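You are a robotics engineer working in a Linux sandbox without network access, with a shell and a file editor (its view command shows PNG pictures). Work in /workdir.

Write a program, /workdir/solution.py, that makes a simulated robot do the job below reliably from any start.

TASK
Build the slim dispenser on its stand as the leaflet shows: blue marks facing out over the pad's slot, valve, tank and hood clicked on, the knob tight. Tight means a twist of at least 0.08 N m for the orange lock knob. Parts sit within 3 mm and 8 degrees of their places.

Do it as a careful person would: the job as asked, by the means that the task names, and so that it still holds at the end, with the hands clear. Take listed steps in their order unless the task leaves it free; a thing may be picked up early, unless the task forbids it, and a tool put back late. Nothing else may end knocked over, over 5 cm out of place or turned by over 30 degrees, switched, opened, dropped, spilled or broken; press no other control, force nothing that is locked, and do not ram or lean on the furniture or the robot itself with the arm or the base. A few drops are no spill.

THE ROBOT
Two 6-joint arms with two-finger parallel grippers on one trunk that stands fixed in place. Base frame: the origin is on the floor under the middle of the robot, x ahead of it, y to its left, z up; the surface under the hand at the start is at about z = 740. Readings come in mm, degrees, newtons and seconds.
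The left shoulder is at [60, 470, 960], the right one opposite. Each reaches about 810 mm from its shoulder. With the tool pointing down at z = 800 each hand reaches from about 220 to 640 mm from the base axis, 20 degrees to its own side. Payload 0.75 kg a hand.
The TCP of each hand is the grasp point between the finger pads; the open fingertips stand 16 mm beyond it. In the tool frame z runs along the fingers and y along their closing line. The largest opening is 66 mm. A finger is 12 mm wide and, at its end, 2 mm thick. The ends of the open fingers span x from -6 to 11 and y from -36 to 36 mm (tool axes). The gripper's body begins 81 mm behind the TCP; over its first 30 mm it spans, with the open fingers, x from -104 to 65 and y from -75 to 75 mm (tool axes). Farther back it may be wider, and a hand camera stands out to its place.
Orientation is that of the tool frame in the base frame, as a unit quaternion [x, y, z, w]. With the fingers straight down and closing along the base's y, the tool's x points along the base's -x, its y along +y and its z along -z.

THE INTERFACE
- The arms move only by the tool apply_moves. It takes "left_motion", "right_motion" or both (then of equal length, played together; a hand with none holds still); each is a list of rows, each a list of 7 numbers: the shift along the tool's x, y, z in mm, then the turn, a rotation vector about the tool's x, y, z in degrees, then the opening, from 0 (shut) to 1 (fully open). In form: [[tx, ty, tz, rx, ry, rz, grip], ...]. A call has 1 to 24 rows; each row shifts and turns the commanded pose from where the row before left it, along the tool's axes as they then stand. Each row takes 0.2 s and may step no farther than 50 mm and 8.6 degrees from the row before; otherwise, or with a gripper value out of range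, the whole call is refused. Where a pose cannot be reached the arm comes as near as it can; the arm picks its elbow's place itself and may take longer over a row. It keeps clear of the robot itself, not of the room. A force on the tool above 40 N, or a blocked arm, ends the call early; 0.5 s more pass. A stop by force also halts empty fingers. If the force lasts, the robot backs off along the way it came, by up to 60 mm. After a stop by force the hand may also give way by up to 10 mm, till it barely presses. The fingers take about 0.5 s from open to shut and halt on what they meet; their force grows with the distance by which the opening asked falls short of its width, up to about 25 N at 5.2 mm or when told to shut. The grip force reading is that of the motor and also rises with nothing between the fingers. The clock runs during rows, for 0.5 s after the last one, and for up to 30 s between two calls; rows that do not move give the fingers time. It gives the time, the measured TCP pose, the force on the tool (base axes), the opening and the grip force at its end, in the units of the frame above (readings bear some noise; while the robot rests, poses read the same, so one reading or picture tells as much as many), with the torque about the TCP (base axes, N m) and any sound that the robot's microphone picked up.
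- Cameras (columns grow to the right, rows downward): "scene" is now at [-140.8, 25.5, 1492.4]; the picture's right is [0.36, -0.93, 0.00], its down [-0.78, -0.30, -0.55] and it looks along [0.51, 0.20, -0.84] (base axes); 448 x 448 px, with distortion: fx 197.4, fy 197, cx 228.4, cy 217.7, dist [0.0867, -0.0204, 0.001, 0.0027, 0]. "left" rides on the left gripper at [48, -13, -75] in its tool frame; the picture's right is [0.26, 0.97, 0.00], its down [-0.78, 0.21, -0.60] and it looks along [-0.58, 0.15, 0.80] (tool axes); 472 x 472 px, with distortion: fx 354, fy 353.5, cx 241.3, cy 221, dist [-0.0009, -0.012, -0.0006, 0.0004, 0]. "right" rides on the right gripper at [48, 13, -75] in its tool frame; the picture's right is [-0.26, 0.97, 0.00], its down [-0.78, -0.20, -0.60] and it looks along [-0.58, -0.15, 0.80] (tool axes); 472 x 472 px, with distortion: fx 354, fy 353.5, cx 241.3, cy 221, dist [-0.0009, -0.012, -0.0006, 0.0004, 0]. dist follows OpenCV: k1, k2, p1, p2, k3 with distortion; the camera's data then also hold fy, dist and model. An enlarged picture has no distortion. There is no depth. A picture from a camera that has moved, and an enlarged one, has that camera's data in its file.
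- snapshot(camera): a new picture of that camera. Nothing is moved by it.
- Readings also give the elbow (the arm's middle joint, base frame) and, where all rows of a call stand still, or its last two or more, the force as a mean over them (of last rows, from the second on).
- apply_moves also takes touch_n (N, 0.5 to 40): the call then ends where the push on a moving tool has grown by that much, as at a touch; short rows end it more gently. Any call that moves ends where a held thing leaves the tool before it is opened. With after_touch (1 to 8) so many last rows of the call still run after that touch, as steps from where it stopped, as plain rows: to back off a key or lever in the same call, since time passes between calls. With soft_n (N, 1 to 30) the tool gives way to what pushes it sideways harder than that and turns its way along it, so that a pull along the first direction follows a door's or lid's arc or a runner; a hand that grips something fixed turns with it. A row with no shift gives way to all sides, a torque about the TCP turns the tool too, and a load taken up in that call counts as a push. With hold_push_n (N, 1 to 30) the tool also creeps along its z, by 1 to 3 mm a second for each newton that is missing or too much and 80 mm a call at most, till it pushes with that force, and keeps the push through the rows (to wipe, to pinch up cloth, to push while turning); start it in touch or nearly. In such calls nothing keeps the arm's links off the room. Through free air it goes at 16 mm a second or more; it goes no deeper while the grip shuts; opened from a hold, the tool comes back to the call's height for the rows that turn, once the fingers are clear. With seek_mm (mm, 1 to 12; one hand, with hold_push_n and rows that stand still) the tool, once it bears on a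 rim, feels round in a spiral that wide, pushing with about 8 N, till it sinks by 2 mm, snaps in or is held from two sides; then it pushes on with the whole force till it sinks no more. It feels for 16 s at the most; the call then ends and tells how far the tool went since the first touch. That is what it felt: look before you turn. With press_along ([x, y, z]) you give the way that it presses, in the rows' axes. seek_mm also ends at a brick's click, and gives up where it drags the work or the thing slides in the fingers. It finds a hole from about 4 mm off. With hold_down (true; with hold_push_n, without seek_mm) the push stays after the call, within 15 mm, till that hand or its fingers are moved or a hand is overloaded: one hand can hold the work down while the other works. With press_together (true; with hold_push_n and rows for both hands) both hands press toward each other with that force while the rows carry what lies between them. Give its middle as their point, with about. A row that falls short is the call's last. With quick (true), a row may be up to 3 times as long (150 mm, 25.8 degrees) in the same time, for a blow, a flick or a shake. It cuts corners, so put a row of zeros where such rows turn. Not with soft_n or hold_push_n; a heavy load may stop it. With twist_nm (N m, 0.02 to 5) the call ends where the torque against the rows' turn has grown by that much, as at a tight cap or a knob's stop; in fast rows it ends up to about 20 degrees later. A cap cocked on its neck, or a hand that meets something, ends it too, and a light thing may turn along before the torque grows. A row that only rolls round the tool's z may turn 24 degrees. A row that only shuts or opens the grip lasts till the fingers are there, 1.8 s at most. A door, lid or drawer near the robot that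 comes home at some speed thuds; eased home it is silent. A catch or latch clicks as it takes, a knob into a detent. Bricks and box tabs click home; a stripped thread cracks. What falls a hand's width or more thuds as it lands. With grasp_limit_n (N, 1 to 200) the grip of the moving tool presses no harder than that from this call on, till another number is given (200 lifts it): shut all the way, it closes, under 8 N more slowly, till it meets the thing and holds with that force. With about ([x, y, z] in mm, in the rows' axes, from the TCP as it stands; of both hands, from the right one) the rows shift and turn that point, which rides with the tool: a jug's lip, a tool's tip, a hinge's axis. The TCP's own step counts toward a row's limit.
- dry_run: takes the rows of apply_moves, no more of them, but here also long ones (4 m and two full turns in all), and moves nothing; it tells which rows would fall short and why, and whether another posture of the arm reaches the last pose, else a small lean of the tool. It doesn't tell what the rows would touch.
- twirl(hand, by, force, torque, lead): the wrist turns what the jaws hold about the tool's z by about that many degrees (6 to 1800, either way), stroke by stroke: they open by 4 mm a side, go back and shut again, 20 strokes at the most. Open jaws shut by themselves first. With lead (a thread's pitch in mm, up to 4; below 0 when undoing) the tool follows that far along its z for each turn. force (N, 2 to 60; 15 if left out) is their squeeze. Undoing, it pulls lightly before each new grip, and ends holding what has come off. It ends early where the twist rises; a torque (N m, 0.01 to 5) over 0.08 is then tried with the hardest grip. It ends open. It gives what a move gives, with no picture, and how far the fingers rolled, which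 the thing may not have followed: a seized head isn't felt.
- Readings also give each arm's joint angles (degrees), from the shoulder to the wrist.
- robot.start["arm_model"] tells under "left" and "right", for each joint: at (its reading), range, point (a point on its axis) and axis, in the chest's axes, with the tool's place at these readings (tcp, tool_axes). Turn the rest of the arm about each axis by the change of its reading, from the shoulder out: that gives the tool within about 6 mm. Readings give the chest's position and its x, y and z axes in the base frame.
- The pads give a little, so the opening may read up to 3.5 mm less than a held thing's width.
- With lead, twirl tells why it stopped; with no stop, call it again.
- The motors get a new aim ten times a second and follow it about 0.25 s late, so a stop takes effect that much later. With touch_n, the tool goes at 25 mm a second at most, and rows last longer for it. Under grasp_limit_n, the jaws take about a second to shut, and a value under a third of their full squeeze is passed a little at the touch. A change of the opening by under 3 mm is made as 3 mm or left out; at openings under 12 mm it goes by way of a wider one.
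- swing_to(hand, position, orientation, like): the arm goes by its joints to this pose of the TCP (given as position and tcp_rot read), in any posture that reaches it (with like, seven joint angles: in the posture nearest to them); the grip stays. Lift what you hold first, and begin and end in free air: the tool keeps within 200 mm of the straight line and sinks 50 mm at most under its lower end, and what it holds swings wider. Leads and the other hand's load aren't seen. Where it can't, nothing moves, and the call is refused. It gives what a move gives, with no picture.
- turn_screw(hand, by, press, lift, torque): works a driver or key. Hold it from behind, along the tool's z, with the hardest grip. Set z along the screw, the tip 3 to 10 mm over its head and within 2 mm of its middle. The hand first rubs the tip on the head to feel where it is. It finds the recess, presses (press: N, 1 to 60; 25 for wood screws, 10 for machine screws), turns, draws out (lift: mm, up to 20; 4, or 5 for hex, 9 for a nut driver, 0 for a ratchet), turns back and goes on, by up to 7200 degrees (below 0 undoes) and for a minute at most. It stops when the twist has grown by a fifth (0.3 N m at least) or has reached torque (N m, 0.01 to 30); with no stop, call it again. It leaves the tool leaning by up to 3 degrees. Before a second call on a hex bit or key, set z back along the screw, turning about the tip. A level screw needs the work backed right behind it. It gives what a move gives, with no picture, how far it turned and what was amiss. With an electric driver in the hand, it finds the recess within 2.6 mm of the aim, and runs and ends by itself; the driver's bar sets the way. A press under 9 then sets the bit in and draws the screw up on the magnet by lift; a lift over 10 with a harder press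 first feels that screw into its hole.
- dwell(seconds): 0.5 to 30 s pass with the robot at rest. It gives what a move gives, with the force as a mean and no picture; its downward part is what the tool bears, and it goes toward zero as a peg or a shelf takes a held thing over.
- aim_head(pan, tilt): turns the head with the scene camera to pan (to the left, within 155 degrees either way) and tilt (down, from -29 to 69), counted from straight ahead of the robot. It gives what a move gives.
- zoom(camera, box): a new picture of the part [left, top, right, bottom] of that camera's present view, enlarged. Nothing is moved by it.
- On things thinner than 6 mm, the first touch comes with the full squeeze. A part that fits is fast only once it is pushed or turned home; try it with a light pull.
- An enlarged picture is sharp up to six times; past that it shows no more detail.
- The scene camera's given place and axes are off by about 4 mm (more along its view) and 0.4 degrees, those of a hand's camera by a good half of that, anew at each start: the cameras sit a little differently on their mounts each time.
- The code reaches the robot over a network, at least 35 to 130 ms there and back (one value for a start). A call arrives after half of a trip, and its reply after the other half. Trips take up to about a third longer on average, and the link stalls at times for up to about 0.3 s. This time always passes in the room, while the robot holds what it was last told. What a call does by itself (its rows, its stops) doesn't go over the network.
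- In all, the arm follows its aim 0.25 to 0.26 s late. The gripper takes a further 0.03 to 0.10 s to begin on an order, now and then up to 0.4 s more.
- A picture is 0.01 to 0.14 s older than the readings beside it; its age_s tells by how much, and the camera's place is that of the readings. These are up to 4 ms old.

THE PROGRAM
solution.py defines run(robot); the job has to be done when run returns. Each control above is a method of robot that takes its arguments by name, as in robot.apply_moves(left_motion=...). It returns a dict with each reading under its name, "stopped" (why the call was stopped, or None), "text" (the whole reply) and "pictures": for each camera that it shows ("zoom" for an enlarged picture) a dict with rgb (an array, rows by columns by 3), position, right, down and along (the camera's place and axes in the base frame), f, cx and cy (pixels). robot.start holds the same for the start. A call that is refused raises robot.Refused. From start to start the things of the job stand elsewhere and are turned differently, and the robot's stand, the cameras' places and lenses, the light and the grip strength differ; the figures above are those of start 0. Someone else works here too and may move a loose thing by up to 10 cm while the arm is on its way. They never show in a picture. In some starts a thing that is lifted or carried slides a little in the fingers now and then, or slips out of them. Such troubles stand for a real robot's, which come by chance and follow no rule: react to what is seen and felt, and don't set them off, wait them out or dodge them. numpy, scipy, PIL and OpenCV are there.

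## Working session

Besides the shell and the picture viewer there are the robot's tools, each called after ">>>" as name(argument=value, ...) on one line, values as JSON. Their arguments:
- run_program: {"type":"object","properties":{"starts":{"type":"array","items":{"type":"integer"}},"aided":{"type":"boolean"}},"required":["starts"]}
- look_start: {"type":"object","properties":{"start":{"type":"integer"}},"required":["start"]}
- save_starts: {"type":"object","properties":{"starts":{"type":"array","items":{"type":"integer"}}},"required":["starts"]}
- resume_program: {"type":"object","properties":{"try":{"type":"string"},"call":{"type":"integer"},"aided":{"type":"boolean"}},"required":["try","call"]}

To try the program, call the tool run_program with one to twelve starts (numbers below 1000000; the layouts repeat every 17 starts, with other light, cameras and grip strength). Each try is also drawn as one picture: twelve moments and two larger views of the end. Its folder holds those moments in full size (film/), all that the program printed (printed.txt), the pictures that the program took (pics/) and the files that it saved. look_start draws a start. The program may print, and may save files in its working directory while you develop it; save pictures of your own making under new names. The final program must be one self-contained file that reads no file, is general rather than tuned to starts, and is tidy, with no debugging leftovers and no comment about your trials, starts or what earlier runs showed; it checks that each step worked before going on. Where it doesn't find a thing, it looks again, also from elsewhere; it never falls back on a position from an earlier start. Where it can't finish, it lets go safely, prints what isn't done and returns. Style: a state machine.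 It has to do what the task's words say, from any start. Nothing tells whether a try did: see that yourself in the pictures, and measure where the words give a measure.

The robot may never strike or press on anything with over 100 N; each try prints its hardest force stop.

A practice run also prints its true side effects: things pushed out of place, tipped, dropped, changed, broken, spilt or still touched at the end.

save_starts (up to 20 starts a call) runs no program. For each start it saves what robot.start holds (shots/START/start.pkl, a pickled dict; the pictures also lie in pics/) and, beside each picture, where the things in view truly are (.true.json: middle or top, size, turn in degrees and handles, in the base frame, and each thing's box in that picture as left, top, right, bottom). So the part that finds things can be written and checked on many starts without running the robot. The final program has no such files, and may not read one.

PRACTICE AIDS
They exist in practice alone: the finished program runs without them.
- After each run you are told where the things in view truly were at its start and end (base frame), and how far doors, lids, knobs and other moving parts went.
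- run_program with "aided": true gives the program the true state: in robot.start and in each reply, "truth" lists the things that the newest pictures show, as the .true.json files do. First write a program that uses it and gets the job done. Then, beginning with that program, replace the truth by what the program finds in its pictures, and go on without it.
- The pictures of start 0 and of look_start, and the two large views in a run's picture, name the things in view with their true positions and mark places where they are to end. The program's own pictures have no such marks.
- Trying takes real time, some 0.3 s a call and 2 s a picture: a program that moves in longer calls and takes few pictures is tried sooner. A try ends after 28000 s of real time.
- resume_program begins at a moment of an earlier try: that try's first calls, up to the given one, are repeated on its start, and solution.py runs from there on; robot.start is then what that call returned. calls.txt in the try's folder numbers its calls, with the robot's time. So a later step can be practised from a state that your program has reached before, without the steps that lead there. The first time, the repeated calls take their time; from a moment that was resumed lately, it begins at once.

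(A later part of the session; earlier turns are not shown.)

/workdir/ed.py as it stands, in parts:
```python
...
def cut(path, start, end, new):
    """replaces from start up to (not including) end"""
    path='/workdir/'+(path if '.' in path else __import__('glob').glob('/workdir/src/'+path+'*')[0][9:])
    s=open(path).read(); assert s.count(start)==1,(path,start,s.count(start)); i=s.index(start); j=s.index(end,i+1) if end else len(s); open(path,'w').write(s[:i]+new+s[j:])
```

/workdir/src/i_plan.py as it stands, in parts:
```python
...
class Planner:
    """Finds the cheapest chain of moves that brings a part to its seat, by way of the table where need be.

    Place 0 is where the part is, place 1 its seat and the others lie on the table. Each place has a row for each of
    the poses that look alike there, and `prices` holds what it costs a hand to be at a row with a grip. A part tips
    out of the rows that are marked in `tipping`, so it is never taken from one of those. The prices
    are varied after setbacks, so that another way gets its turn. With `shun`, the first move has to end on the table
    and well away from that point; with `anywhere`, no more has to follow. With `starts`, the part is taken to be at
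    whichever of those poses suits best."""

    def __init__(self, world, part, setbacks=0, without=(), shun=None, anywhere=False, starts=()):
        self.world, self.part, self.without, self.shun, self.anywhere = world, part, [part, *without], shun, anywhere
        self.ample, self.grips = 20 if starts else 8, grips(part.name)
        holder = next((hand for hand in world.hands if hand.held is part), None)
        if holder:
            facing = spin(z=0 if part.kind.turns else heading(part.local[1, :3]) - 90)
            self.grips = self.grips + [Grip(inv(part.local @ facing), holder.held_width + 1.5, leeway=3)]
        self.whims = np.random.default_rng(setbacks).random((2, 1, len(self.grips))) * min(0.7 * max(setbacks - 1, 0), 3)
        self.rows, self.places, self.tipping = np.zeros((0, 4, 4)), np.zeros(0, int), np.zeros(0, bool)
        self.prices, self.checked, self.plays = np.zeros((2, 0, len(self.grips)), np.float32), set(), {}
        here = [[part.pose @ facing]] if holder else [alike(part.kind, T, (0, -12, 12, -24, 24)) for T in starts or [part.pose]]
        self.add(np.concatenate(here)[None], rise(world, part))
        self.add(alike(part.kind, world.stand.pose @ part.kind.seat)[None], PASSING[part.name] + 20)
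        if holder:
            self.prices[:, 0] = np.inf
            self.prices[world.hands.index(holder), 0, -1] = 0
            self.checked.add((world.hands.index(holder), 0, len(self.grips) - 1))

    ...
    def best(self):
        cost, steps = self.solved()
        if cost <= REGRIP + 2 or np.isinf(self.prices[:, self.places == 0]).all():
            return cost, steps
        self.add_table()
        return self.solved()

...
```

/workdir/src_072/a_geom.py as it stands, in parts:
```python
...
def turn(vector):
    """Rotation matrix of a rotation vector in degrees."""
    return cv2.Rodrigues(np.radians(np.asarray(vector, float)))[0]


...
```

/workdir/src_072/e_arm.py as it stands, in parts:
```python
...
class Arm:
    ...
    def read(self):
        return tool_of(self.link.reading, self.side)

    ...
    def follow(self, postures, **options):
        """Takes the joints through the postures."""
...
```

```bash
cd /workdir; cat > e1.py <<'EOF'
from ed import *
cut('i', """    Place 0 is where the part is, place 1 its seat""", """
    def __init__(self, world, part, setbacks=0, without""", '''    Place 0 is where the part is, place 1 its seat and the others lie on the table. Each place has a row for each of
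    the poses that look alike there, and `prices` holds what it costs a hand to be at a row with a grip. The part
    tips out of the rows that are marked in `tipping`, so it is never taken from those. The prices are varied after
    setbacks, so that another way gets its turn. With `shun`, the first move has to end on the table and well away
    from that point; with `anywhere`, no more has to follow. With `starts`, the part is taken to be at whichever of
    those poses suits best."""
''')
EOF
python e1.py; cat src/*.py > /tmp/plain.py; python - <<'EOF'
import ast,re,collections
s=open('/tmp/plain.py').read(); t=ast.parse(s)
names=collections.Counter(re.findall(r'[A-Za-z_]\w*',s))
for n in ast.walk(t):
    if isinstance(n,(ast.FunctionDef,ast.ClassDef)) and names[n.name]<2 and not n.name.startswith('__'): print('unused def',n.name)
    if isinstance(n,ast.Assign):
        for tg in n.targets:
            for x in ast.walk(tg):
                if isinstance(x,ast.Name) and names[x.id]<2: print('unused name',x.id)
                if isinstance(x,ast.Attribute) and names[x.attr]<2: print('unused attr',x.attr)
    if isinstance(n,(ast.Import,ast.ImportFrom)):
        for a in n.names:
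            if names[a.asname or a.name]<2: print('unused import',a.name)
loads=collections.Counter(n.attr for n in ast.walk(t) if isinstance(n,ast.Attribute) and isinstance(n.ctx,ast.Load))
loads.update(n.id for n in ast.walk(t) if isinstance(n,ast.Name) and isinstance(n.ctx,ast.Load))
for n in ast.walk(t):
    if isinstance(n,ast.Attribute) and isinstance(n.ctx,ast.Store) and not loads[n.attr]: print('never read',n.attr)
    if isinstance(n,ast.Name) and isinstance(n.ctx,ast.Store) and not loads[n.id] and n.id!='_': print('never read',n.id)
    if isinstance(n,ast.FunctionDef):
        if not loads[n.name] and not n.name.startswith('__'): print('never called',n.name)
        used={x.id for x in ast.walk(n) if isinstance(x,ast.Name)}
        for a in n.args.args:
            if a.arg not in used and a.arg!='self': print('unused arg',n.name,a.arg)
print(max(map(len,s.splitlines())), sum(len(l)>130 for l in s.splitlines()), len(s.splitlines()))
EOF
grep -n -i "truth\|open(\|print(\|trial\|start0\|sleep\|time\." /tmp/plain.py; cat src/a_geom.py | head -40
```

```text
147 23 2628
710:    trials = []
713:        trials += [(score, pose(view.eye + ray * (middle[2] - view.eye[2]) / ray[2] - middle) @ T)
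715:    trials.sort(key=lambda trial: -trial[0])
716:    fits = [Fit(view, shape, T, lying_cover(), blockers=blockers, reaches=reaches) for _, T in trials[:6]]
732:    trials, chosen = [], []
735:        trials += [(score * breadth(view, shape, T) ** 0.5, pose(ray * np.linalg.norm(sight) - sight) @ T)
737:    for _, T in sorted(trials, key=lambda trial: -trial[0]):
2103:        print('Not fitted: %s; %s.' % (', '.join(self.todo), self.trouble) if self.todo else 'The dispenser is built.')
from functools import lru_cache
from itertools import groupby, product, takewhile

import cv2
import numpy as np
from scipy.spatial.transform import Rotation

# --------------------------------------------------------------------------- poses

UP = np.array([0.0, 0.0, 1.0])


def unit(v):
    v = np.asarray(v, float)
    return v / max(np.linalg.norm(v), 1e-12)


def turn(vector):
    """Rotation matrix of a rotation vector in degrees."""
    return cv2.Rodrigues(np.radians(np.asarray(vector, float)))[0]


def turns_about(axis, degrees):
    """Rotation matrices about one axis for an array of angles."""
    K, a = np.cross(np.eye(3), axis), np.radians(degrees)[..., None, None]
    return np.eye(3) + np.sin(a) * K + (1 - np.cos(a)) * (K @ K)


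def turn_of(matrix):
    """Rotation vector in degrees of a rotation matrix or pose."""
    return Rotation.from_matrix(matrix[:3, :3]).as_rotvec(degrees=True)


def pose(position=(0, 0, 0), rotation=None):
    T = np.eye(4)
    T[:3, 3] = position
    if rotation is not None:
        T[:3, :3] = rotation
    return T
```

```bash
cd /workdir; cat src/e_arm.py src/g_hand.py
```

```text
# --------------------------------------------------------------------------- moving an arm

STIFFNESS = np.array([1.5, 3.8, 3.2, 0.5, 1.0, 0.3])        # N m per degree
JITTER = np.diag([0.45, 0.45, 0.45, 0.2, 0.2, 0.2]) ** 2    # the error that each move brings anew


class Setback(Exception):
    """A step did not work out; the state machine decides how to go on."""


def nudged(T, twist):
    return pose(T[:3, 3] + twist[:3], turn(twist[3:]) @ T[:3, :3])


def twist_between(A, B):
    return np.r_[B[:3, 3] - A[:3, 3], turn_of(B @ inv(A))]


def line(A, B, mm=35.0, degrees=7.0):
    far, turned = gap(A, B)
    n = int(max(1, np.ceil(far / mm), np.ceil(turned / degrees)))
    return [blend(A, B, (i + 1) / n) for i in range(n)]


class Link:
    """The robot with its newest reading. A catch snaps as it takes and pops as it lets go, which tells how many hold."""

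    def __init__(self, robot):
        self.robot, self.reading, self.catches = robot, robot.start, 0

    def call(self, control, **arguments):
        self.reading = getattr(self.robot, control)(**arguments)
        for row in self.reading['text'].split('\n'):
            if row.startswith('heard'):
                self.catches += row.count('snap') - row.count('pop')
        return self.reading

    def snapshot(self, camera):
        return self.robot.snapshot(camera=camera)['pictures'][camera]

    def zoom(self, camera, box):
        return self.robot.zoom(camera=camera, box=[int(round(v)) for v in box])['pictures']['zoom']


class Arm:
    """Moves one arm in terms of its readings. Each joint trails its aim by a steady sag and by the slack of its
    friction, on the side that it last came from; both are learnt as it goes, while the tool touches nothing."""

    def __init__(self, link, side):
        self.link, self.side = link, side
        self.chain = Chain(link.robot.start['arm_model'][side], chest_of(link.robot.start))
        self.aim, self.solved = self.read, (None, None)
        self.sag, self.scale, self.ways = np.zeros(6), np.ones(6), np.zeros(6)
        self.cover = np.diag(np.r_[np.full(6, 0.4), np.full(6, 0.2)] ** 2)
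        self.grip, self.touching = min(self.width / WIDEST, 1.0), False

    def reading(self, name):
        return np.array(self.link.reading[self.side + '_' + name], float)

    @property
    def read(self):
        return tool_of(self.link.reading, self.side)

    @property
    def width(self):
        return float(self.reading('grip_width'))

    @property
    def force(self):
        return self.reading('wrist_force')

    @property
    def q(self):
        if self.solved[0] is not self.link.reading:
            q = self.chain.solve(self.read)
            self.solved = self.link.reading, self.reading('joint angles')[TURNING] if np.isnan(q).any() else q
        return self.solved[1]

    def friction(self, q):
        """Degrees by which each moving joint usually trails its aim; the shoulder's share grows with its load."""
        wrist = apply(self.chain.tool(q), self.chain.wrist) - self.chain.shoulder
        return np.array([0.26, 0.1 + 0.0015 * np.hypot(wrist[0], wrist[1]), 0.42, 0.15, 0.1, 0.15])

    def lead(self, q, ways):
        return self.sag + self.scale * self.friction(q) * ways

    def aim_for(self, q, lead):
        return nudged(self.chain.tool(q), self.chain.jacobian(q) @ lead)

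    def learn(self, moved):
        J = self.chain.jacobian(self.q)
        slopes = np.c_[J, J * self.friction(self.q) * self.ways]
        self.cover += np.diag(np.r_[np.full(6, min(0.035 + 0.012 * moved, 0.4)), np.full(6, 0.01)] ** 2)
        gain = self.cover @ slopes.T @ np.linalg.inv(slopes @ self.cover @ slopes.T + JITTER)
        step = gain @ (twist_between(self.read, self.aim) - J @ self.lead(self.q, self.ways))
        self.sag, self.scale = self.sag + step[:6], np.clip(self.scale + step[6:], 0.5, 1.8)
        self.cover -= gain @ slopes @ self.cover

    def send(self, aims, **options):
        """Plays the poses as rows. Returns why the robot ended early, or None."""
        poses = []
        for T in aims:
            poses += line(poses[-1] if poses else self.aim, T, 49.0, 8.5)
        for first in range(0, len(poses), 24):
            rows = []
            for T in poses[first:first + 24]:
                step = inv(self.aim) @ T
                rows.append([*map(float, step[:3, 3]), *map(float, turn_of(step)), float(self.grip)])
                self.aim = T
            reply = self.link.call('apply_moves', **{self.side + '_motion': rows}, **options)
            trouble = reply['stopped'] or next((l for l in reply['text'].split('\n') if 'out of reach' in l), None)
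            if trouble:
                self.aim, self.sag, self.ways = self.read, np.zeros(6), np.zeros(6)
                self.cover[:6, :6] += np.eye(6) * 0.5 ** 2
                return trouble
        return None

    def follow(self, postures, **options):
        """Takes the joints through the postures."""
        start = last = self.q
        aims = []
        for q in postures:
            self.ways = np.where(np.abs(q - last) > 0.005, np.sign(q - last), self.ways)
            aims.append(self.aim_for(q, self.lead(q, self.ways)))
            last = q
        trouble = self.send(aims, **options)
        if not trouble and not self.touching:
            self.learn(np.abs(self.q - start)[:3].sum() + 0.2 * np.abs(self.q - start)[3:].sum())
        return trouble

    def creep(self, point, step, mm):
        """Moves a point of the tool by a small step. The aim is only shifted, as that is far more exact than turning
        it; the shift is the one that works out best once each joint has taken up its slack."""
        J, band = self.chain.jacobian(self.q), self.scale * self.friction(self.q)
        effect = (lever(self.read[:3, :3] @ point) @ J)[:3] * np.array([[1], [1], [0.4]])
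        doubt = (0.12 * band) ** 2 * (effect ** 2).sum(0)
        grid = np.array(list(product(np.linspace(-1, 1, 13), repeat=3)))
        best = step
        for reach in (24, 8, 2.5, 0.8, 0.2):
            shifts = best + reach * grid
            taut = self.ways + shifts @ np.linalg.inv(J)[:, :3].T / band
            ways = np.clip(taut, -1, 1)
            miss = ((taut - ways) * band) @ effect.T - step * (1, 1, 0.4)
            chosen = np.argmin((miss ** 2).sum(1) + (ways - self.ways) ** 2 @ doubt + 1e-3 * (shifts ** 2).sum(1))
            best = shifts[chosen]
        self.ways = ways[chosen]
        rows = int(np.linalg.norm(step) / mm) + 1
        return self.send([pose(best * (i + 1) / rows) @ self.aim for i in range(rows)])

    def push(self, force, shifted, rows=4):
        """Builds up a force (N, base frame) so far from where the tool is, by giving each joint the deflection that it takes."""
        torque = np.degrees(self.chain.jacobian(self.q)[:3].T @ force) / 1000
        self.ways, self.touching = np.clip(torque / (0.3 * STIFFNESS * self.friction(self.q)), -1, 1), True
        aim = pose(shifted) @ self.aim_for(self.q, self.lead(self.q, self.ways) + torque / STIFFNESS)
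        return self.send([blend(self.aim, aim, (i + 1) / rows) for i in range(rows)])

    def sweep(self, q_from, q_to, mm=35.0):
        """Postures along the straight way in joint space, a row apart."""
        probe = [self.chain.tool(q_from + s * (q_to - q_from)) for s in np.linspace(0, 1, 9)]
        steps = np.array([gap(a, b) for a, b in zip(probe, probe[1:])]).max(0) * 8
        n = int(max(1, np.ceil(steps[0] / mm), np.ceil(steps[1] / 7.0)))
        return list(np.linspace(q_from, q_to, n + 1)[1:])

    def set_opening(self, mm, **options):
        self.grip = float(np.clip(mm / WIDEST, 0, 1))
        return self.send([self.aim], **options)


# --------------------------------------------------------------------------- a hand with its camera

FLEX = spread(1.8, 0.6)                 # what the joints' offsets leave unexplained
BODY_SHAPE = Shape([moved(block(*solid.half[:2], -solid.half[2], solid.half[2], 'dark'), solid.placed) for solid in BODY])
LIMB_SHAPE = Shape([block(35, 35, -20, 325, 'dark')])


def beyond(vector, mm):
    """What is left of a vector past its first so many mm."""
    return vector * max(1 - mm / max(np.linalg.norm(vector), 0.1), 0)


class Hand:
    """One arm in terms of where its tool truly is."""

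    def __init__(self, link, belief, side):
        self.link, self.side, self.arm = link, side, Arm(link, side)
        self.chain = self.arm.chain
        self.joints = Joints(belief, self.arm)
        self.tool = Frame(belief, np.eye(4), self.joints, FLEX)
        picture = link.robot.start['pictures'][side]
        self.camera = Frame(belief, inv(self.arm.read) @ camera_of(picture), self.tool, spread(2.4, 0.25))
        self.lens = Lens(link, side, picture, self.camera)
        self.low, self.high = (self.chain.limits + (5, -5)).T
        self.low[[2, 4]] = 20, 14
        self.held, self.held_width, self.drifted_at = None, 0.0, self.arm.read
        self.landed, self.veer = self.pose, np.zeros(3)
        self.home = self.chain.solve(leaning(self.chain.shoulder + (230, 0, 75), 0, 0))

    @property
    def pose(self):
        return self.tool.pose

    @property
    def q(self):
        return self.arm.q + self.joints.offsets

    @property
    def width(self):
        return round(self.arm.width, 1)

    def posture(self, T):
        """True joint angles for a true pose, or None where the arm cannot take it."""
        q = self.chain.solve(T @ inv(self.tool.local))
        return q if self.allows(q) else None

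    def allows(self, q):
        return ((self.low < q - self.joints.offsets) & (q - self.joints.offsets < self.high)).all(-1)

    def elbow(self, T):
        """How far the elbow is bent in a pose; 0 where the arm cannot take it."""
        return 0.0 if self.posture(T) is None else self.posture(T)[2]

    def strain(self, T):
        """How awkward one pose or many are for the arm, from 0 to infinity."""
        q = self.chain.solve(T @ inv(self.tool.local))
        near = np.maximum(self.low + (10, 15, 50, 70, 25, 25) - q, q - self.high + (10, 10, 25, 70, 12, 25))
        return np.where(self.allows(q), (np.maximum(near / (10, 10, 20, 40, 15, 20), 0) ** 2).sum(-1), np.inf)

    def at(self, q):
        return self.chain.tool(q) @ self.tool.local

    def skeleton(self, q):
        """Shoulder, elbow and wrist."""
        moves = self.chain.links(q)
        return np.array([apply(moves[i], self.chain.points[i]) for i in (1, 2, 4)])

    def spheres(self, q):
        """Centres and radii of balls that enclose the arm and its gripper."""
        shoulder, elbow, wrist = self.skeleton(q)
        gripper = apply(self.at(q), [(0, 40, -100), (0, -40, -100), (-65, 0, -120), (35, 0, -100), (0, 0, -45), (0, 0, -5)])
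        centres = np.r_[np.linspace(shoulder, elbow, 6), np.linspace(elbow, wrist, 7)[1:], gripper]
        return centres, np.r_[np.full(12, 45.0), 52, 52, 58, 48, 55, 38]

    def blockers(self, own_view):
        fingers = [(finger_shape(self.width), self.pose)]
        if own_view:
            return fingers
        joints = self.skeleton(self.q)
        limbs = [(LIMB_SHAPE, pose(a, align(UP, b - a))) for a, b in zip(joints, joints[1:])]
        return fingers + [(BODY_SHAPE, self.pose)] + limbs

    def load(self):
        """Points all over the held part, in the tool's frame. One that is not seen where it was may have swung down
        about the fingertips, as far as to hang from them."""
        if not self.held:
            return np.zeros((0, 3))
        points = apply(self.held.local, self.held.kind.surface)
        if not self.held.misses:
            return points
        lies, down = points.mean(0) - TIP, -self.pose[2, :3]
        swing = wrap(heading(down[[2, 0]]) - heading(lies[[2, 0]]))
        return np.concatenate([(points - TIP) @ turn([0, share * swing, 0]).T + TIP for share in np.linspace(0, 1, 5)])

    def drift(self):
        """Lets go of what was known about the flex, by as much as the arm has moved."""
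        mm, degrees = gap(self.drifted_at, self.arm.read)
        if mm + degrees > 0.3:
            kept = np.exp(-(mm / 200 + degrees / 40) ** 2 / 2 - 0.002 - mm / 3000)
            self.tool.fade(kept)
            self.tool.belief.cover[self.tool.slot, self.tool.slot] += (1 - kept ** 2) * FLEX
            self.tool.local, self.drifted_at = blend(np.eye(4), self.tool.local, kept), self.arm.read

    def as_read(self, T):
        q = self.chain.solve(T @ inv(self.tool.local))
        if np.isnan(q).any():
            raise Setback('a pose lies out of reach')
        return q - self.joints.offsets

    @property
    def empty(self):
        return self.arm.width < 0.8

    @property
    def slipped(self):
        return self.held is not None and (self.empty or self.arm.width < self.held_width - 2.5)

    def checked(self, trouble):
        if self.slipped:
            raise Setback('the %s slipped' % self.held.name)
        if trouble:
            raise Setback('the %s arm was stopped: %s' % (self.side, trouble))

    def follow(self, poses):
        self.checked(self.arm.follow([self.as_read(T) for T in poses]))

    def glide(self, T, mm=12.0):
        """A straight move."""
        self.follow(line(self.pose, T, mm, mm / 3))

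    def creep(self, T, point=TIP, mm=4.0):
        """A short move that brings a point of the tool to where the pose has it."""
        self.checked(self.arm.creep(point, -self.miss(T, point), mm))
        self.landed, self.veer = self.pose, np.zeros(3)

    def steer(self, T, point=TIP):
        """Creeps to a pose, or glides where the tool also has to turn."""
        if gap(self.pose, T)[1] > 1.2:
            self.glide(T, 6)
        else:
            self.creep(T, point)

    def descend(self, T, point, rim=0.0):
        """Lets a point of the tool down to where a pose has it, or till it gets no further. The steps are short round
        the height of the rim; below that the tool is guided, and only large errors to the side are steered against."""
        self.arm.touching, owed, step = True, 0.0, 0.0
        for _ in range(20 + int(self.miss(T, point)[2] / 5)):
            miss = self.miss(T, point)
            if miss[2] < -1.5 or owed > (2 if miss[2] < rim + 1 else step + 1):
                break
            step, aside = np.clip(abs(miss[2] - rim) - 1.5, 1.5, np.clip(miss[2] + 1, 1.5, 5)), miss * (1, 1, 0)
            if miss[2] < rim - 1:
                aside = beyond(aside, 1.3)
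            self.creep(pose(-aside - UP * step) @ self.pose, point)
            owed = max(0.8 * owed + step - (miss[2] - self.miss(T, point)[2]) - 0.15 * step, 0)

    def bear(self, forces, enough=lambda: False):
        """Pushes down with one force after the other, as long as the tool stays on what it bears on. Where it strays
        from the place that it crept to, the next push works against that."""
        start = self.pose
        for force in forces:
            astray = beyond(self.miss(self.landed) * (1, 1, 0), 1.5)
            self.veer += astray
            self.checked(self.arm.push(-UP * force, -astray - self.veer))
            if enough() or gap(start, self.pose)[0] > 9 or np.linalg.norm(self.miss(self.landed)[:2]) > 7:
                break

    def withdraw(self, rise=0.0):
        """Lifts the tool by so many mm and backs it off along its z, as far as the arm can without stretching out."""
        start = raised(self.pose, rise)
        end = next((T for T in (backed(start, mm) for mm in (60, 45, 30, 15)) if self.elbow(T) > np.clip(self.q[2] - 5, 1, 34)), start)
        self.follow([T for T in line(self.pose, start, 5) + line(start, end, 12) if np.isfinite(self.chain.solve(T @ inv(self.tool.local))).all()])
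        self.arm.touching = False

    def miss(self, T, point=TIP):
        """From where a pose has a point of the tool to where it is."""
        return apply(self.pose, point) - apply(T, point)

    def twist_about(self, point):
        """The torque on the tool about the upright through a point, in N m."""
        return self.arm.reading('moment')[2] + np.cross(self.pose[:3, 3] - point, self.arm.force)[2] / 1000

    def swing(self, route, check=None):
        """A move through the postures of a route, in short pieces where there is something to check on the way."""
        stops = [self.arm.q] + [q - self.joints.offsets for q in route]
        postures = [q for a, b in zip(stops, stops[1:]) for q in self.arm.sweep(a, b, 22.0 if self.held else 35.0)]
        while check and len(postures) > 7:
            self.checked(self.arm.follow(postures[:5]))
            postures = postures[5:]
            check()
        self.checked(self.arm.follow(postures))


class Lens:
    """Takes enlarged pictures of given places."""

    def __init__(self, link, name, picture, frame):
        self.link, self.name, self.frame = link, name, frame
        self.f, self.centre, self.size = picture['f'], np.array([picture['cx'], picture['cy']]), len(picture['rgb'])

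    def pixels(self, points):
        local = apply(inv(self.frame.pose), points)
        return self.centre + self.f * local[..., :2] / np.maximum(local[..., 2:], 1.0)

    def covers(self, points, share=0.2):
        return (np.abs(self.pixels(points) - self.size / 2) < self.size / 2).all(-1).mean() > share

    def view(self, points=None, margin=0.0):
        """A picture of the points with so many mm round them; of everything where none are given."""
        low, high = np.zeros(2), np.full(2, self.size)
        if points is not None:
            uv = self.pixels(points)
            extra = self.f * margin / np.linalg.norm(points - self.frame.pose[:3, 3], axis=1).min()
            low, high = np.clip(uv.min(0) - extra, 0, self.size), np.clip(uv.max(0) + extra, 0, self.size)
        half = max((high - low).max(), self.size / 6) / 2
        middle = np.clip((low + high) / 2, half, self.size - half)
        return View(self.link.zoom(self.name, [*(middle - half), *(middle + half)]), self.frame)
```

```bash
cd /workdir; grep -n "guess" src/c_vision.py | head; sed -i 's/\btrials\b/candidates/g; s/\btrial\b/candidate/g' src/c_vision.py; grep -n "candidate" src/c_vision.py; cat src/*.py > solution.py; python -m py_compile solution.py; cat st.sh; cat sm.sh
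```

```text
295:    candidates = []
298:        candidates += [(score, pose(view.eye + ray * (middle[2] - view.eye[2]) / ray[2] - middle) @ T)
300:    candidates.sort(key=lambda candidate: -candidate[0])
301:    fits = [Fit(view, shape, T, lying_cover(), blockers=blockers, reaches=reaches) for _, T in candidates[:6]]
317:    candidates, chosen = [], []
320:        candidates += [(score * breadth(view, shape, T) ** 0.5, pose(ray * np.linalg.norm(sight) - sight) @ T)
322:    for _, T in sorted(candidates, key=lambda candidate: -candidate[0]):
#!/bin/bash
# st.sh run: the sequence of states in one line
for r in runs/$1*; do echo -n "$r: "; grep "^\(APPROACH\|ALIGN\|SET_DOWN\|SETBACK\|SCOUT\|RECOVER\|Trace\)\|FLIPPED" $r/log.txt | sed 's/ cpu.*//; s/aside.*/aside/; s/APPROACH/A/; s/ALIGN [a-z]*/=>/; s/SET_DOWN [a-z]*/v/; s/left/L/; s/right/R/; s/ seat//' | cut -c1-70 | tr '\n' ';'; echo; done
#!/bin/bash
# sm.sh RUN from-pattern to-pattern: states, sounds and truth between two patterns
grep "^[A-Z]\|heard\|TRUE" runs/$1*/log.txt | sed 's/ cpu[0-9]*//; s/lag.*heard/heard/' | cut -c1-110 | awk "/$2/{f=1} f{print} f&&/$3/{exit}"
```

>>> run_program(starts=[144,145,146,147,148,149,150,151,152,153,154,155])

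```text
start 144: the program ran to its end; ended at 1176 s after 822 calls; force stops 0; side effects: none; picture: runs/073_start144/film.png
truly, at the start (base frame, mm): white nozzle middle [282.0, -152.0, 760.0], turned -146.0 degrees; blue pump middle [325.0, -100.0, 784.0], turned -90.0 degrees; grey push pad middle [435.0, -55.0, 775.0], turned -90.0 degrees; yellow strainer middle [302.0, 195.0, 758.0], turned 159.0 degrees; red valve middle [325.0, -150.0, 776.0], turned -90.0 degrees; dispenser tank body middle [292.0, 76.0, 768.0], turned -15.0 degrees; tank hood middle [461.0, 192.0, 757.0], turned -180.0 degrees; orange lock knob middle [400.0, 227.0, 747.0], turned -161.0 degrees; dispenser leaflet middle [628.0, 104.0, 873.0], turned -88.0 degrees
truly, at the end (base frame, mm): grey push pad middle [379.0, 90.0, 807.0], turned -90.0 degrees; yellow strainer middle [419.0, 89.0, 919.0], turned 145.0 degrees; dispenser tank body middle [420.0, 90.0, 852.0], turned -91.0 degrees; tank hood middle [420.0, 90.0, 935.0], turned -91.0 degrees; orange lock knob middle [420.0, 90.0, 950.0], turned -13.0 degrees; blue cartridge middle [400.0, 570.0, 772.0], turned -90.0 degrees; chrome push cap middle [440.0, 740.0, 861.0], turned -90.0 degrees
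truly, parts that move: light switch rocker turns from -7 (shut) to 7 (open) degrees: 7 at the start, 7 to 7 on the way, 7 at the end
The dispenser is built.

start 145: the program ran to its end; ended at 1342 s after 1057 calls; force stops 0; side effects: none; picture: runs/073_start145/film.png
truly, at the start (base frame, mm): white nozzle middle [439.0, -43.0, 760.0], turned -172.0 degrees; blue pump middle [375.0, -150.0, 784.0], turned -90.0 degrees; grey push pad middle [485.0, -105.0, 775.0], turned -90.0 degrees; yellow strainer middle [313.0, -133.0, 758.0], turned -160.0 degrees; red valve middle [375.0, -200.0, 776.0], turned -90.0 degrees; dispenser tank body middle [320.0, 21.0, 768.0], turned -67.0 degrees; tank hood middle [427.0, 175.0, 757.0], turned 107.0 degrees; orange lock knob middle [347.0, 181.0, 747.0], turned 20.0 degrees; dispenser leaflet middle [654.0, -47.0, 873.0], turned -88.0 degrees
truly, at the end (base frame, mm): grey push pad middle [428.0, 40.0, 807.0], turned -89.0 degrees; yellow strainer middle [332.0, 91.0, 758.0], turned -77.0 degrees; dispenser tank body middle [524.0, 173.0, 768.0], turned -168.0 degrees; tank hood middle [424.0, 177.0, 757.0], turned 107.0 degrees; orange lock knob middle [347.0, 181.0, 747.0], turned 20.0 degrees; blue cartridge middle [450.0, 520.0, 772.0], turned -90.0 degrees; chrome push cap middle [490.0, 690.0, 861.0], turned -90.0 degrees
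truly, parts that move: light switch rocker turns from -7 (shut) to 7 (open) degrees: 7 at the start, 7 to 7 on the way, 7 at the end
Not fitted: pump, valve, tank, strainer, hood, knob; the pump is nowhere to be seen.

start 146: the program ran to its end; ended at 1248 s after 910 calls; force stops 0; side effects: none; picture: runs/073_start146/film.png
truly, at the start (base frame, mm): white nozzle middle [342.0, -18.0, 749.0], turned -72.0 degrees; blue pump middle [325.0, -200.0, 784.0], turned -90.0 degrees; grey push pad middle [435.0, -155.0, 775.0], turned -90.0 degrees; yellow strainer middle [303.0, -2.0, 758.0], turned -166.0 degrees; red valve middle [325.0, -250.0, 776.0], turned -90.0 degrees; dispenser tank body middle [429.0, 86.0, 768.0], turned 3.0 degrees; tank hood middle [327.0, 317.0, 757.0], turned -164.0 degrees; orange lock knob middle [320.0, 105.0, 747.0], turned 150.0 degrees; dispenser leaflet middle [621.0, -13.0, 873.0], turned -90.0 degrees
truly, at the end (base frame, mm): white nozzle middle [421.0, -10.0, 782.0], turned 89.0 degrees; grey push pad middle [377.0, -10.0, 808.0], turned -90.0 degrees; dispenser tank body middle [420.0, -10.0, 852.0], turned -91.0 degrees; tank hood middle [420.0, -10.0, 935.0], turned -91.0 degrees; orange lock knob middle [420.0, -10.0, 950.0], turned -81.0 degrees; chrome push cap middle [440.0, 640.0, 861.0], turned -90.0 degrees; blue cartridge middle [400.0, 470.0, 772.0], turned -90.0 degrees; push tap leaflet middle [639.0, 640.0, 873.0], turned -90.0 degrees
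truly, parts that move: light switch rocker turns from -7 (shut) to 7 (open) degrees: 7 at the start, 7 to 7 on the way, 7 at the end
The dispenser is built.

start 147: the program ran to its end; ended at 1076 s after 795 calls; force stops 0; side effects: none; picture: runs/073_start147/film.png
truly, at the start (base frame, mm): white nozzle middle [545.0, -143.0, 760.0], turned 88.0 degrees; blue pump middle [375.0, -250.0, 784.0], turned -90.0 degrees; grey push pad middle [485.0, -205.0, 775.0], turned -90.0 degrees; yellow strainer middle [405.0, -155.0, 758.0], turned -65.0 degrees; dispenser tank body middle [341.0, 50.0, 768.0], turned -78.0 degrees; tank hood middle [573.0, 224.0, 757.0], turned 52.0 degrees; orange lock knob middle [477.0, 91.0, 747.0], turned -106.0 degrees; dispenser leaflet middle [689.0, -60.0, 873.0], turned -90.0 degrees; blue cartridge middle [450.0, 420.0, 772.0], turned -90.0 degrees; light switch rocker middle [835.0, -200.0, 1193.0], turned to 7.0 degrees (shut -7.0, open 7.0)
truly, at the end (base frame, mm): grey push pad middle [429.0, -60.0, 807.0], turned -90.0 degrees; dispenser tank body middle [470.0, -60.0, 852.0], turned -91.0 degrees; tank hood middle [470.0, -60.0, 935.0], turned 89.0 degrees; orange lock knob middle [470.0, -60.0, 950.0], turned -52.0 degrees; chrome push cap middle [490.0, 590.0, 861.0], turned -90.0 degrees; blue cartridge middle [450.0, 420.0, 772.0], turned -90.0 degrees
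truly, parts that move: light switch rocker turns from -7 (shut) to 7 (open) degrees: 7 at the start, 7 to 7 on the way, 7 at the end
The dispenser is built.

start 148: the program ran to its end; ended at 1556 s after 1133 calls; force stops 0; side effects: none; picture: runs/073_start148/film.png
truly, at the start (base frame, mm): white nozzle middle [385.0, 29.0, 760.0], turned -54.0 degrees; blue pump middle [375.0, -100.0, 784.0], turned -90.0 degrees; grey push pad middle [485.0, -55.0, 775.0], turned -90.0 degrees; yellow strainer middle [293.0, 82.0, 758.0], turned -106.0 degrees; red valve middle [375.0, -150.0, 776.0], turned -90.0 degrees; dispenser tank body middle [467.0, 187.0, 768.0], turned 12.0 degrees; tank hood middle [325.0, 230.0, 757.0], turned -51.0 degrees; orange lock knob middle [448.0, 282.0, 747.0], turned -150.0 degrees; dispenser leaflet middle [695.0, 79.0, 873.0], turned -89.0 degrees
truly, at the end (base frame, mm): white nozzle middle [470.0, 91.0, 782.0], turned -141.0 degrees; grey push pad middle [429.0, 90.0, 807.0], turned -91.0 degrees; yellow strainer middle [507.0, -123.0, 777.0], turned 135.0 degrees; dispenser tank body middle [444.0, -106.0, 797.0], turned 75.0 degrees; tank hood middle [521.0, -127.0, 774.0], turned 75.0 degrees; orange lock knob middle [535.0, -131.0, 770.0], turned -110.0 degrees; blue cartridge middle [450.0, 570.0, 772.0], turned -90.0 degrees; chrome push cap middle [490.0, 740.0, 861.0], turned -90.0 degrees
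truly, parts that move: light switch rocker turns from -7 (shut) to 7 (open) degrees: 7 at the start, 7 to 7 on the way, 7 at the end
Not fitted: knob; the knob is nowhere to be seen.

start 149: the program ran to its end; ended at 1253 s after 987 calls; force stops 0; side effects: none; picture: runs/073_start149/film.png
truly, at the start (base frame, mm): white nozzle middle [401.0, 98.0, 760.0], turned 37.0 degrees; blue pump middle [375.0, -250.0, 784.0], turned -90.0 degrees; grey push pad middle [485.0, -205.0, 775.0], turned -90.0 degrees; yellow strainer middle [327.0, 112.0, 758.0], turned 143.0 degrees; red valve middle [375.0, -300.0, 776.0], turned -90.0 degrees; dispenser tank body middle [509.0, 171.0, 768.0], turned -54.0 degrees; tank hood middle [324.0, 209.0, 757.0], turned 133.0 degrees; orange lock knob middle [496.0, 45.0, 747.0], turned 81.0 degrees; dispenser leaflet middle [689.0, -60.0, 873.0], turned -90.0 degrees
truly, at the end (base frame, mm): white nozzle middle [470.0, -60.0, 782.0], turned 11.0 degrees; grey push pad middle [429.0, -60.0, 807.0], turned -90.0 degrees; yellow strainer middle [470.0, -61.0, 919.0], turned 67.0 degrees; dispenser tank body middle [470.0, -60.0, 852.0], turned -91.0 degrees; tank hood middle [470.0, -60.0, 935.0], turned 89.0 degrees; orange lock knob middle [470.0, -60.0, 950.0], turned 124.0 degrees; chrome push cap middle [490.0, 590.0, 861.0], turned -90.0 degrees; blue cartridge middle [450.0, 420.0, 772.0], turned -90.0 degrees
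truly, parts that move: light switch rocker turns from -7 (shut) to 7 (open) degrees: 7 at the start, 7 to 7 on the way, 7 at the end
The dispenser is built.

start 150: the program ran to its end; ended at 1116 s after 809 calls; force stops 0; side effects: none; picture: runs/073_start150/film.png
truly, at the start (base frame, mm): white nozzle middle [383.0, 86.0, 760.0], turned -67.0 degrees; blue pump middle [375.0, -150.0, 784.0], turned -90.0 degrees; grey push pad middle [485.0, -105.0, 775.0], turned -90.0 degrees; yellow strainer middle [376.0, 188.0, 758.0], turned 66.0 degrees; red valve middle [375.0, -200.0, 776.0], turned -90.0 degrees; dispenser tank body middle [501.0, 142.0, 768.0], turned 159.0 degrees; tank hood middle [426.0, 355.0, 757.0], turned 118.0 degrees; orange lock knob middle [480.0, 260.0, 747.0], turned 73.0 degrees; blue cartridge middle [450.0, 520.0, 772.0], turned -90.0 degrees; dispenser leaflet middle [689.0, 40.0, 873.0], turned -90.0 degrees; chrome push cap middle [490.0, 690.0, 861.0], turned -90.0 degrees
truly, at the end (base frame, mm): grey push pad middle [428.0, 40.0, 808.0], turned -90.0 degrees; dispenser tank body middle [470.0, 40.0, 852.0], turned -91.0 degrees; tank hood middle [470.0, 40.0, 935.0], turned 90.0 degrees; orange lock knob middle [470.0, 40.0, 950.0], turned 163.0 degrees; blue cartridge middle [450.0, 520.0, 772.0], turned -90.0 degrees; chrome push cap middle [490.0, 690.0, 861.0], turned -90.0 degrees
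truly, parts that move: light switch rocker turns from -7 (shut) to 7 (open) degrees: 7 at the start, 7 to 7 on the way, 7 at the end
The dispenser is built.

start 151: the program ran to its end; ended at 1165 s after 861 calls; force stops 0; side effects: none; picture: runs/073_start151/film.png
truly, at the start (base frame, mm): white nozzle middle [420.0, -96.0, 760.0], turned 105.0 degrees; blue pump middle [375.0, -150.0, 784.0], turned -90.0 degrees; grey push pad middle [485.0, -105.0, 775.0], turned -90.0 degrees; yellow strainer middle [370.0, 196.0, 758.0], turned -91.0 degrees; red valve middle [375.0, -200.0, 776.0], turned -90.0 degrees; dispenser tank body middle [332.0, 41.0, 768.0], turned 60.0 degrees; tank hood middle [663.0, 275.0, 757.0], turned 18.0 degrees; orange lock knob middle [453.0, 245.0, 747.0], turned -69.0 degrees; dispenser leaflet middle [668.0, -1.0, 873.0], turned -86.0 degrees
truly, at the end (base frame, mm): grey push pad middle [429.0, 40.0, 807.0], turned -90.0 degrees; yellow strainer middle [470.0, 40.0, 919.0], turned -165.0 degrees; dispenser tank body middle [470.0, 40.0, 852.0], turned -91.0 degrees; tank hood middle [470.0, 40.0, 935.0], turned 90.0 degrees; orange lock knob middle [470.0, 40.0, 950.0], turned 177.0 degrees; blue cartridge middle [450.0, 520.0, 772.0], turned -90.0 degrees; chrome push cap middle [490.0, 690.0, 861.0], turned -90.0 degrees
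truly, parts that move: light switch rocker turns from -7 (shut) to 7 (open) degrees: 7 at the start, 7 to 7 on the way, 7 at the end
The dispenser is built.

start 152: the program ran to its end; ended at 1049 s after 780 calls; force stops 0; side effects: none; picture: runs/073_start152/film.png
truly, at the start (base frame, mm): white nozzle middle [315.0, -231.0, 760.0], turned -178.0 degrees; blue pump middle [375.0, -150.0, 784.0], turned -90.0 degrees; grey push pad middle [485.0, -105.0, 775.0], turned -90.0 degrees; yellow strainer middle [386.0, 269.0, 758.0], turned 108.0 degrees; red valve middle [375.0, -200.0, 776.0], turned -90.0 degrees; dispenser tank body middle [341.0, 92.0, 768.0], turned -71.0 degrees; tank hood middle [587.0, 337.0, 757.0], turned 4.0 degrees; orange lock knob middle [448.0, 133.0, 747.0], turned 141.0 degrees; dispenser leaflet middle [659.0, 33.0, 873.0], turned -98.0 degrees
truly, at the end (base frame, mm): grey push pad middle [429.0, 40.0, 807.0], turned -91.0 degrees; yellow strainer middle [469.0, 40.0, 919.0], turned 45.0 degrees; dispenser tank body middle [470.0, 40.0, 852.0], turned -91.0 degrees; tank hood middle [470.0, 40.0, 935.0], turned 89.0 degrees; orange lock knob middle [470.0, 40.0, 950.0], turned -117.0 degrees; blue cartridge middle [450.0, 520.0, 772.0], turned -90.0 degrees; chrome push cap middle [490.0, 690.0, 861.0], turned -90.0 degrees
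truly, parts that move: light switch rocker turns from -7 (shut) to 7 (open) degrees: 7 at the start, 7 to 7 on the way, 7 at the end
The dispenser is built.

start 153: the program ran to its end; ended at 1050 s after 760 calls; force stops 0; side effects: none; picture: runs/073_start153/film.png
truly, at the start (base frame, mm): white nozzle middle [514.0, 60.0, 760.0], turned 84.0 degrees; blue pump middle [325.0, -100.0, 784.0], turned -90.0 degrees; grey push pad middle [435.0, -55.0, 775.0], turned -90.0 degrees; yellow strainer middle [294.0, 137.0, 758.0], turned -11.0 degrees; red valve middle [325.0, -150.0, 776.0], turned -90.0 degrees; dispenser tank body middle [354.0, 383.0, 768.0], turned -151.0 degrees; tank hood middle [439.0, 263.0, 757.0], turned 47.0 degrees; orange lock knob middle [500.0, 157.0, 747.0], turned 177.0 degrees; dispenser leaflet middle [639.0, 90.0, 873.0], turned -90.0 degrees; blue cartridge middle [400.0, 570.0, 772.0], turned -90.0 degrees
truly, at the end (base frame, mm): white nozzle middle [421.0, 90.0, 782.0], turned 135.0 degrees; grey push pad middle [377.0, 90.0, 808.0], turned -90.0 degrees; dispenser tank body middle [420.0, 90.0, 852.0], turned -91.0 degrees; tank hood middle [420.0, 90.0, 935.0], turned -92.0 degrees; orange lock knob middle [420.0, 90.0, 950.0], turned 164.0 degrees; blue cartridge middle [400.0, 570.0, 772.0], turned -90.0 degrees; chrome push cap middle [440.0, 740.0, 861.0], turned -90.0 degrees
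truly, parts that move: light switch rocker turns from -7 (shut) to 7 (open) degrees: 7 at the start, 7 to 7 on the way, 7 at the end
The dispenser is built.

start 154: the program ran to its end; ended at 1375 s after 1160 calls; force stops 0; side effects: none; picture: runs/073_start154/film.png
truly, at the start (base frame, mm): white nozzle middle [345.0, -232.0, 760.0], turned 177.0 degrees; blue pump middle [425.0, -200.0, 784.0], turned -90.0 degrees; grey push pad middle [535.0, -155.0, 775.0], turned -90.0 degrees; yellow strainer middle [549.0, -77.0, 758.0], turned -44.0 degrees; red valve middle [425.0, -250.0, 776.0], turned -90.0 degrees; dispenser tank body middle [422.0, 249.0, 768.0], turned 97.0 degrees; tank hood middle [537.0, 294.0, 757.0], turned 67.0 degrees; orange lock knob middle [393.0, 126.0, 747.0], turned -116.0 degrees; dispenser leaflet middle [695.0, 61.0, 873.0], turned -88.0 degrees
truly, at the end (base frame, mm): grey push pad middle [479.0, -10.0, 807.0], turned -90.0 degrees; dispenser tank body middle [520.0, -10.0, 852.0], turned -91.0 degrees; tank hood middle [520.0, -10.0, 935.0], turned 89.0 degrees; orange lock knob middle [520.0, -10.0, 950.0], turned -52.0 degrees; chrome push cap middle [540.0, 640.0, 861.0], turned -90.0 degrees; blue cartridge middle [500.0, 470.0, 772.0], turned -90.0 degrees
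truly, parts that move: light switch rocker turns from -7 (shut) to 7 (open) degrees: 7 at the start, 7 to 7 on the way, 7 at the end
The dispenser is built.

start 155: the program ran to its end; ended at 1273 s after 944 calls; force stops 0; side effects: none; picture: runs/073_start155/film.png
truly, at the start (base frame, mm): white nozzle middle [371.0, 28.0, 760.0], turned 140.0 degrees; blue pump middle [375.0, -150.0, 784.0], turned -90.0 degrees; grey push pad middle [485.0, -105.0, 775.0], turned -90.0 degrees; yellow strainer middle [548.0, -35.0, 758.0], turned 92.0 degrees; red valve middle [375.0, -200.0, 776.0], turned -90.0 degrees; dispenser tank body middle [491.0, 191.0, 768.0], turned 64.0 degrees; tank hood middle [577.0, 357.0, 757.0], turned -77.0 degrees; orange lock knob middle [370.0, 106.0, 747.0], turned 50.0 degrees; blue cartridge middle [450.0, 520.0, 772.0], turned -90.0 degrees; dispenser leaflet middle [695.0, 38.0, 873.0], turned -90.0 degrees
truly, at the end (base frame, mm): white nozzle middle [470.0, 40.0, 782.0], turned -144.0 degrees; grey push pad middle [429.0, 40.0, 807.0], turned -90.0 degrees; dispenser tank body middle [470.0, 40.0, 852.0], turned -90.0 degrees; tank hood middle [470.0, 40.0, 935.0], turned -90.0 degrees; orange lock knob middle [470.0, 40.0, 950.0], turned 142.0 degrees; blue cartridge middle [450.0, 520.0, 772.0], turned -90.0 degrees; chrome push cap middle [490.0, 690.0, 861.0], turned -90.0 degrees
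truly, parts that move: light switch rocker turns from -7 (shut) to 7 (open) degrees: 7 at the start, 7 to 7 on the way, 7 at the end
The dispenser is built.
```

View /workdir/runs/073_start145/film.png

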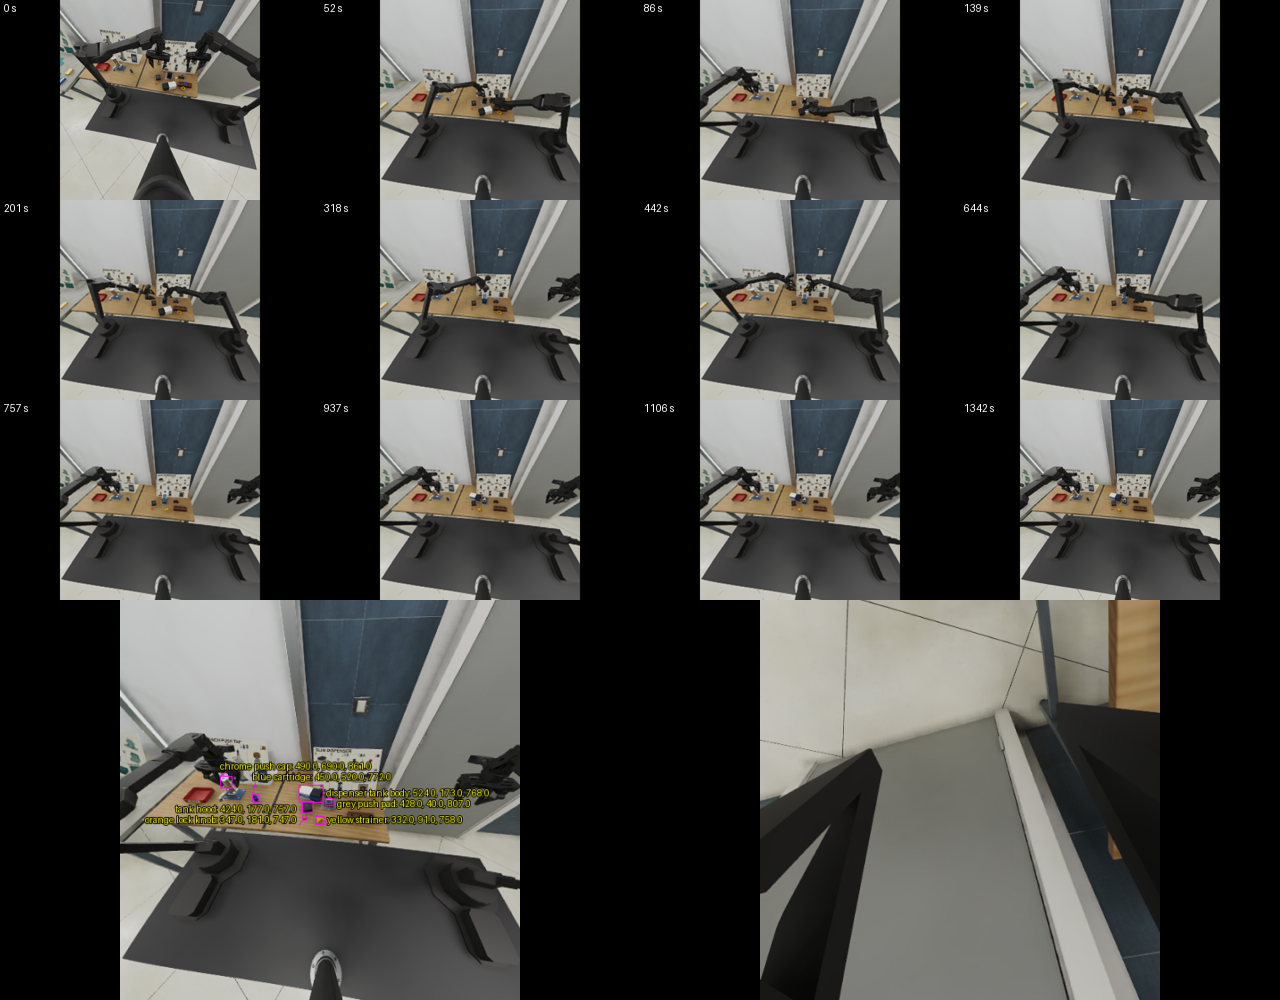

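View /workdir/runs/073_start148/film.png

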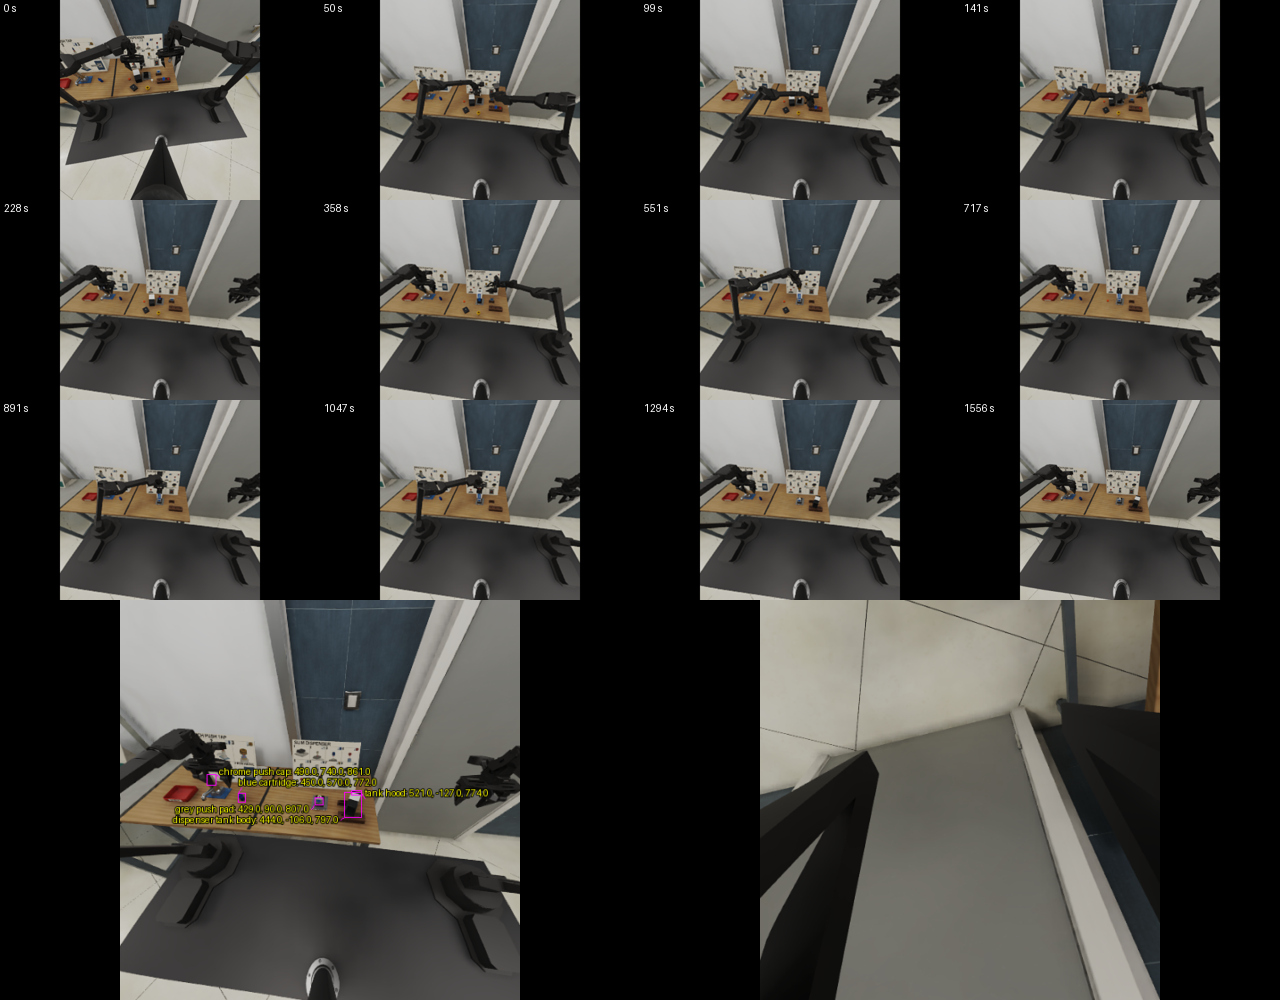

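```bash
cd /workdir; ls runs/073_start145 | head; ls runs/073_start145/pics | wc -l; head -c 1500 runs/073_start145/calls.txt; ls runs/073_start145/pics | head -5
```

```text
calls.txt
film
film.png
pics
printed.txt
solution.py
996
1 0.8 s apply_moves
2 0.8 s zoom
3 2.2 s apply_moves
4 2.3 s zoom
5 3.6 s apply_moves
6 3.7 s zoom
7 5.2 s apply_moves
8 5.2 s zoom
9 9.0 s apply_moves
10 12.3 s apply_moves
11 13.5 s aim_head
12 13.7 s snapshot
13 13.7 s zoom
14 13.8 s zoom
15 13.9 s zoom
16 13.9 s zoom
17 14.0 s zoom
18 14.1 s zoom
19 23.2 s apply_moves
20 28.5 s apply_moves
21 28.6 s zoom
22 30.9 s apply_moves
23 30.9 s zoom
24 32.5 s apply_moves
25 32.5 s zoom
26 33.9 s apply_moves
27 34.0 s zoom
28 35.0 s apply_moves
29 36.0 s apply_moves
30 36.0 s zoom
31 37.8 s apply_moves
32 37.9 s zoom
33 43.8 s apply_moves
34 43.8 s zoom
35 44.0 s zoom
36 46.0 s apply_moves
37 51.6 s apply_moves
38 52.8 s apply_moves
39 52.8 s zoom
40 53.2 s zoom
41 54.8 s apply_moves
42 54.8 s zoom
43 55.3 s zoom
44 56.8 s apply_moves
45 56.8 s zoom
46 57.4 s zoom
47 58.9 s apply_moves
48 58.9 s zoom
49 59.5 s zoom
50 60.7 s apply_moves
51 61.5 s apply_moves
52 62.3 s apply_moves
53 63.0 s apply_moves
54 64.1 s apply_moves
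55 64.8 s apply_moves
56 65.6 s apply_moves
57 66.4 s apply_moves
58 67.4 s apply_moves
59 68.3 s apply_moves
60 69.3 s apply_moves
61 70.3 s apply_moves
62 71.1 s apply_moves
63 71.8 s apply_moves
64 72.6 s apply_moves
65 74.0 s apply_moves
66 74.1 s zoom
67 74.4 s zoom
68 75.1 s zoom
69 77.5 s apply_moves
70 79.5 s apply_moves
71 79.5 s zoom
72 80.1 s zoom
73 85.6 s apply_moves
74 91.2 s apply_moves
75 92.4 s apply_moves
76 92.5 s zoom
77 92.5 s zoom
78 92.6 s zoom
79 92.7 s zoom
80 92.8 s zoom
81 92.8 s zoom
8000_left.json
000_left.png
000_right.json
000_right.png
000_scene.json
```

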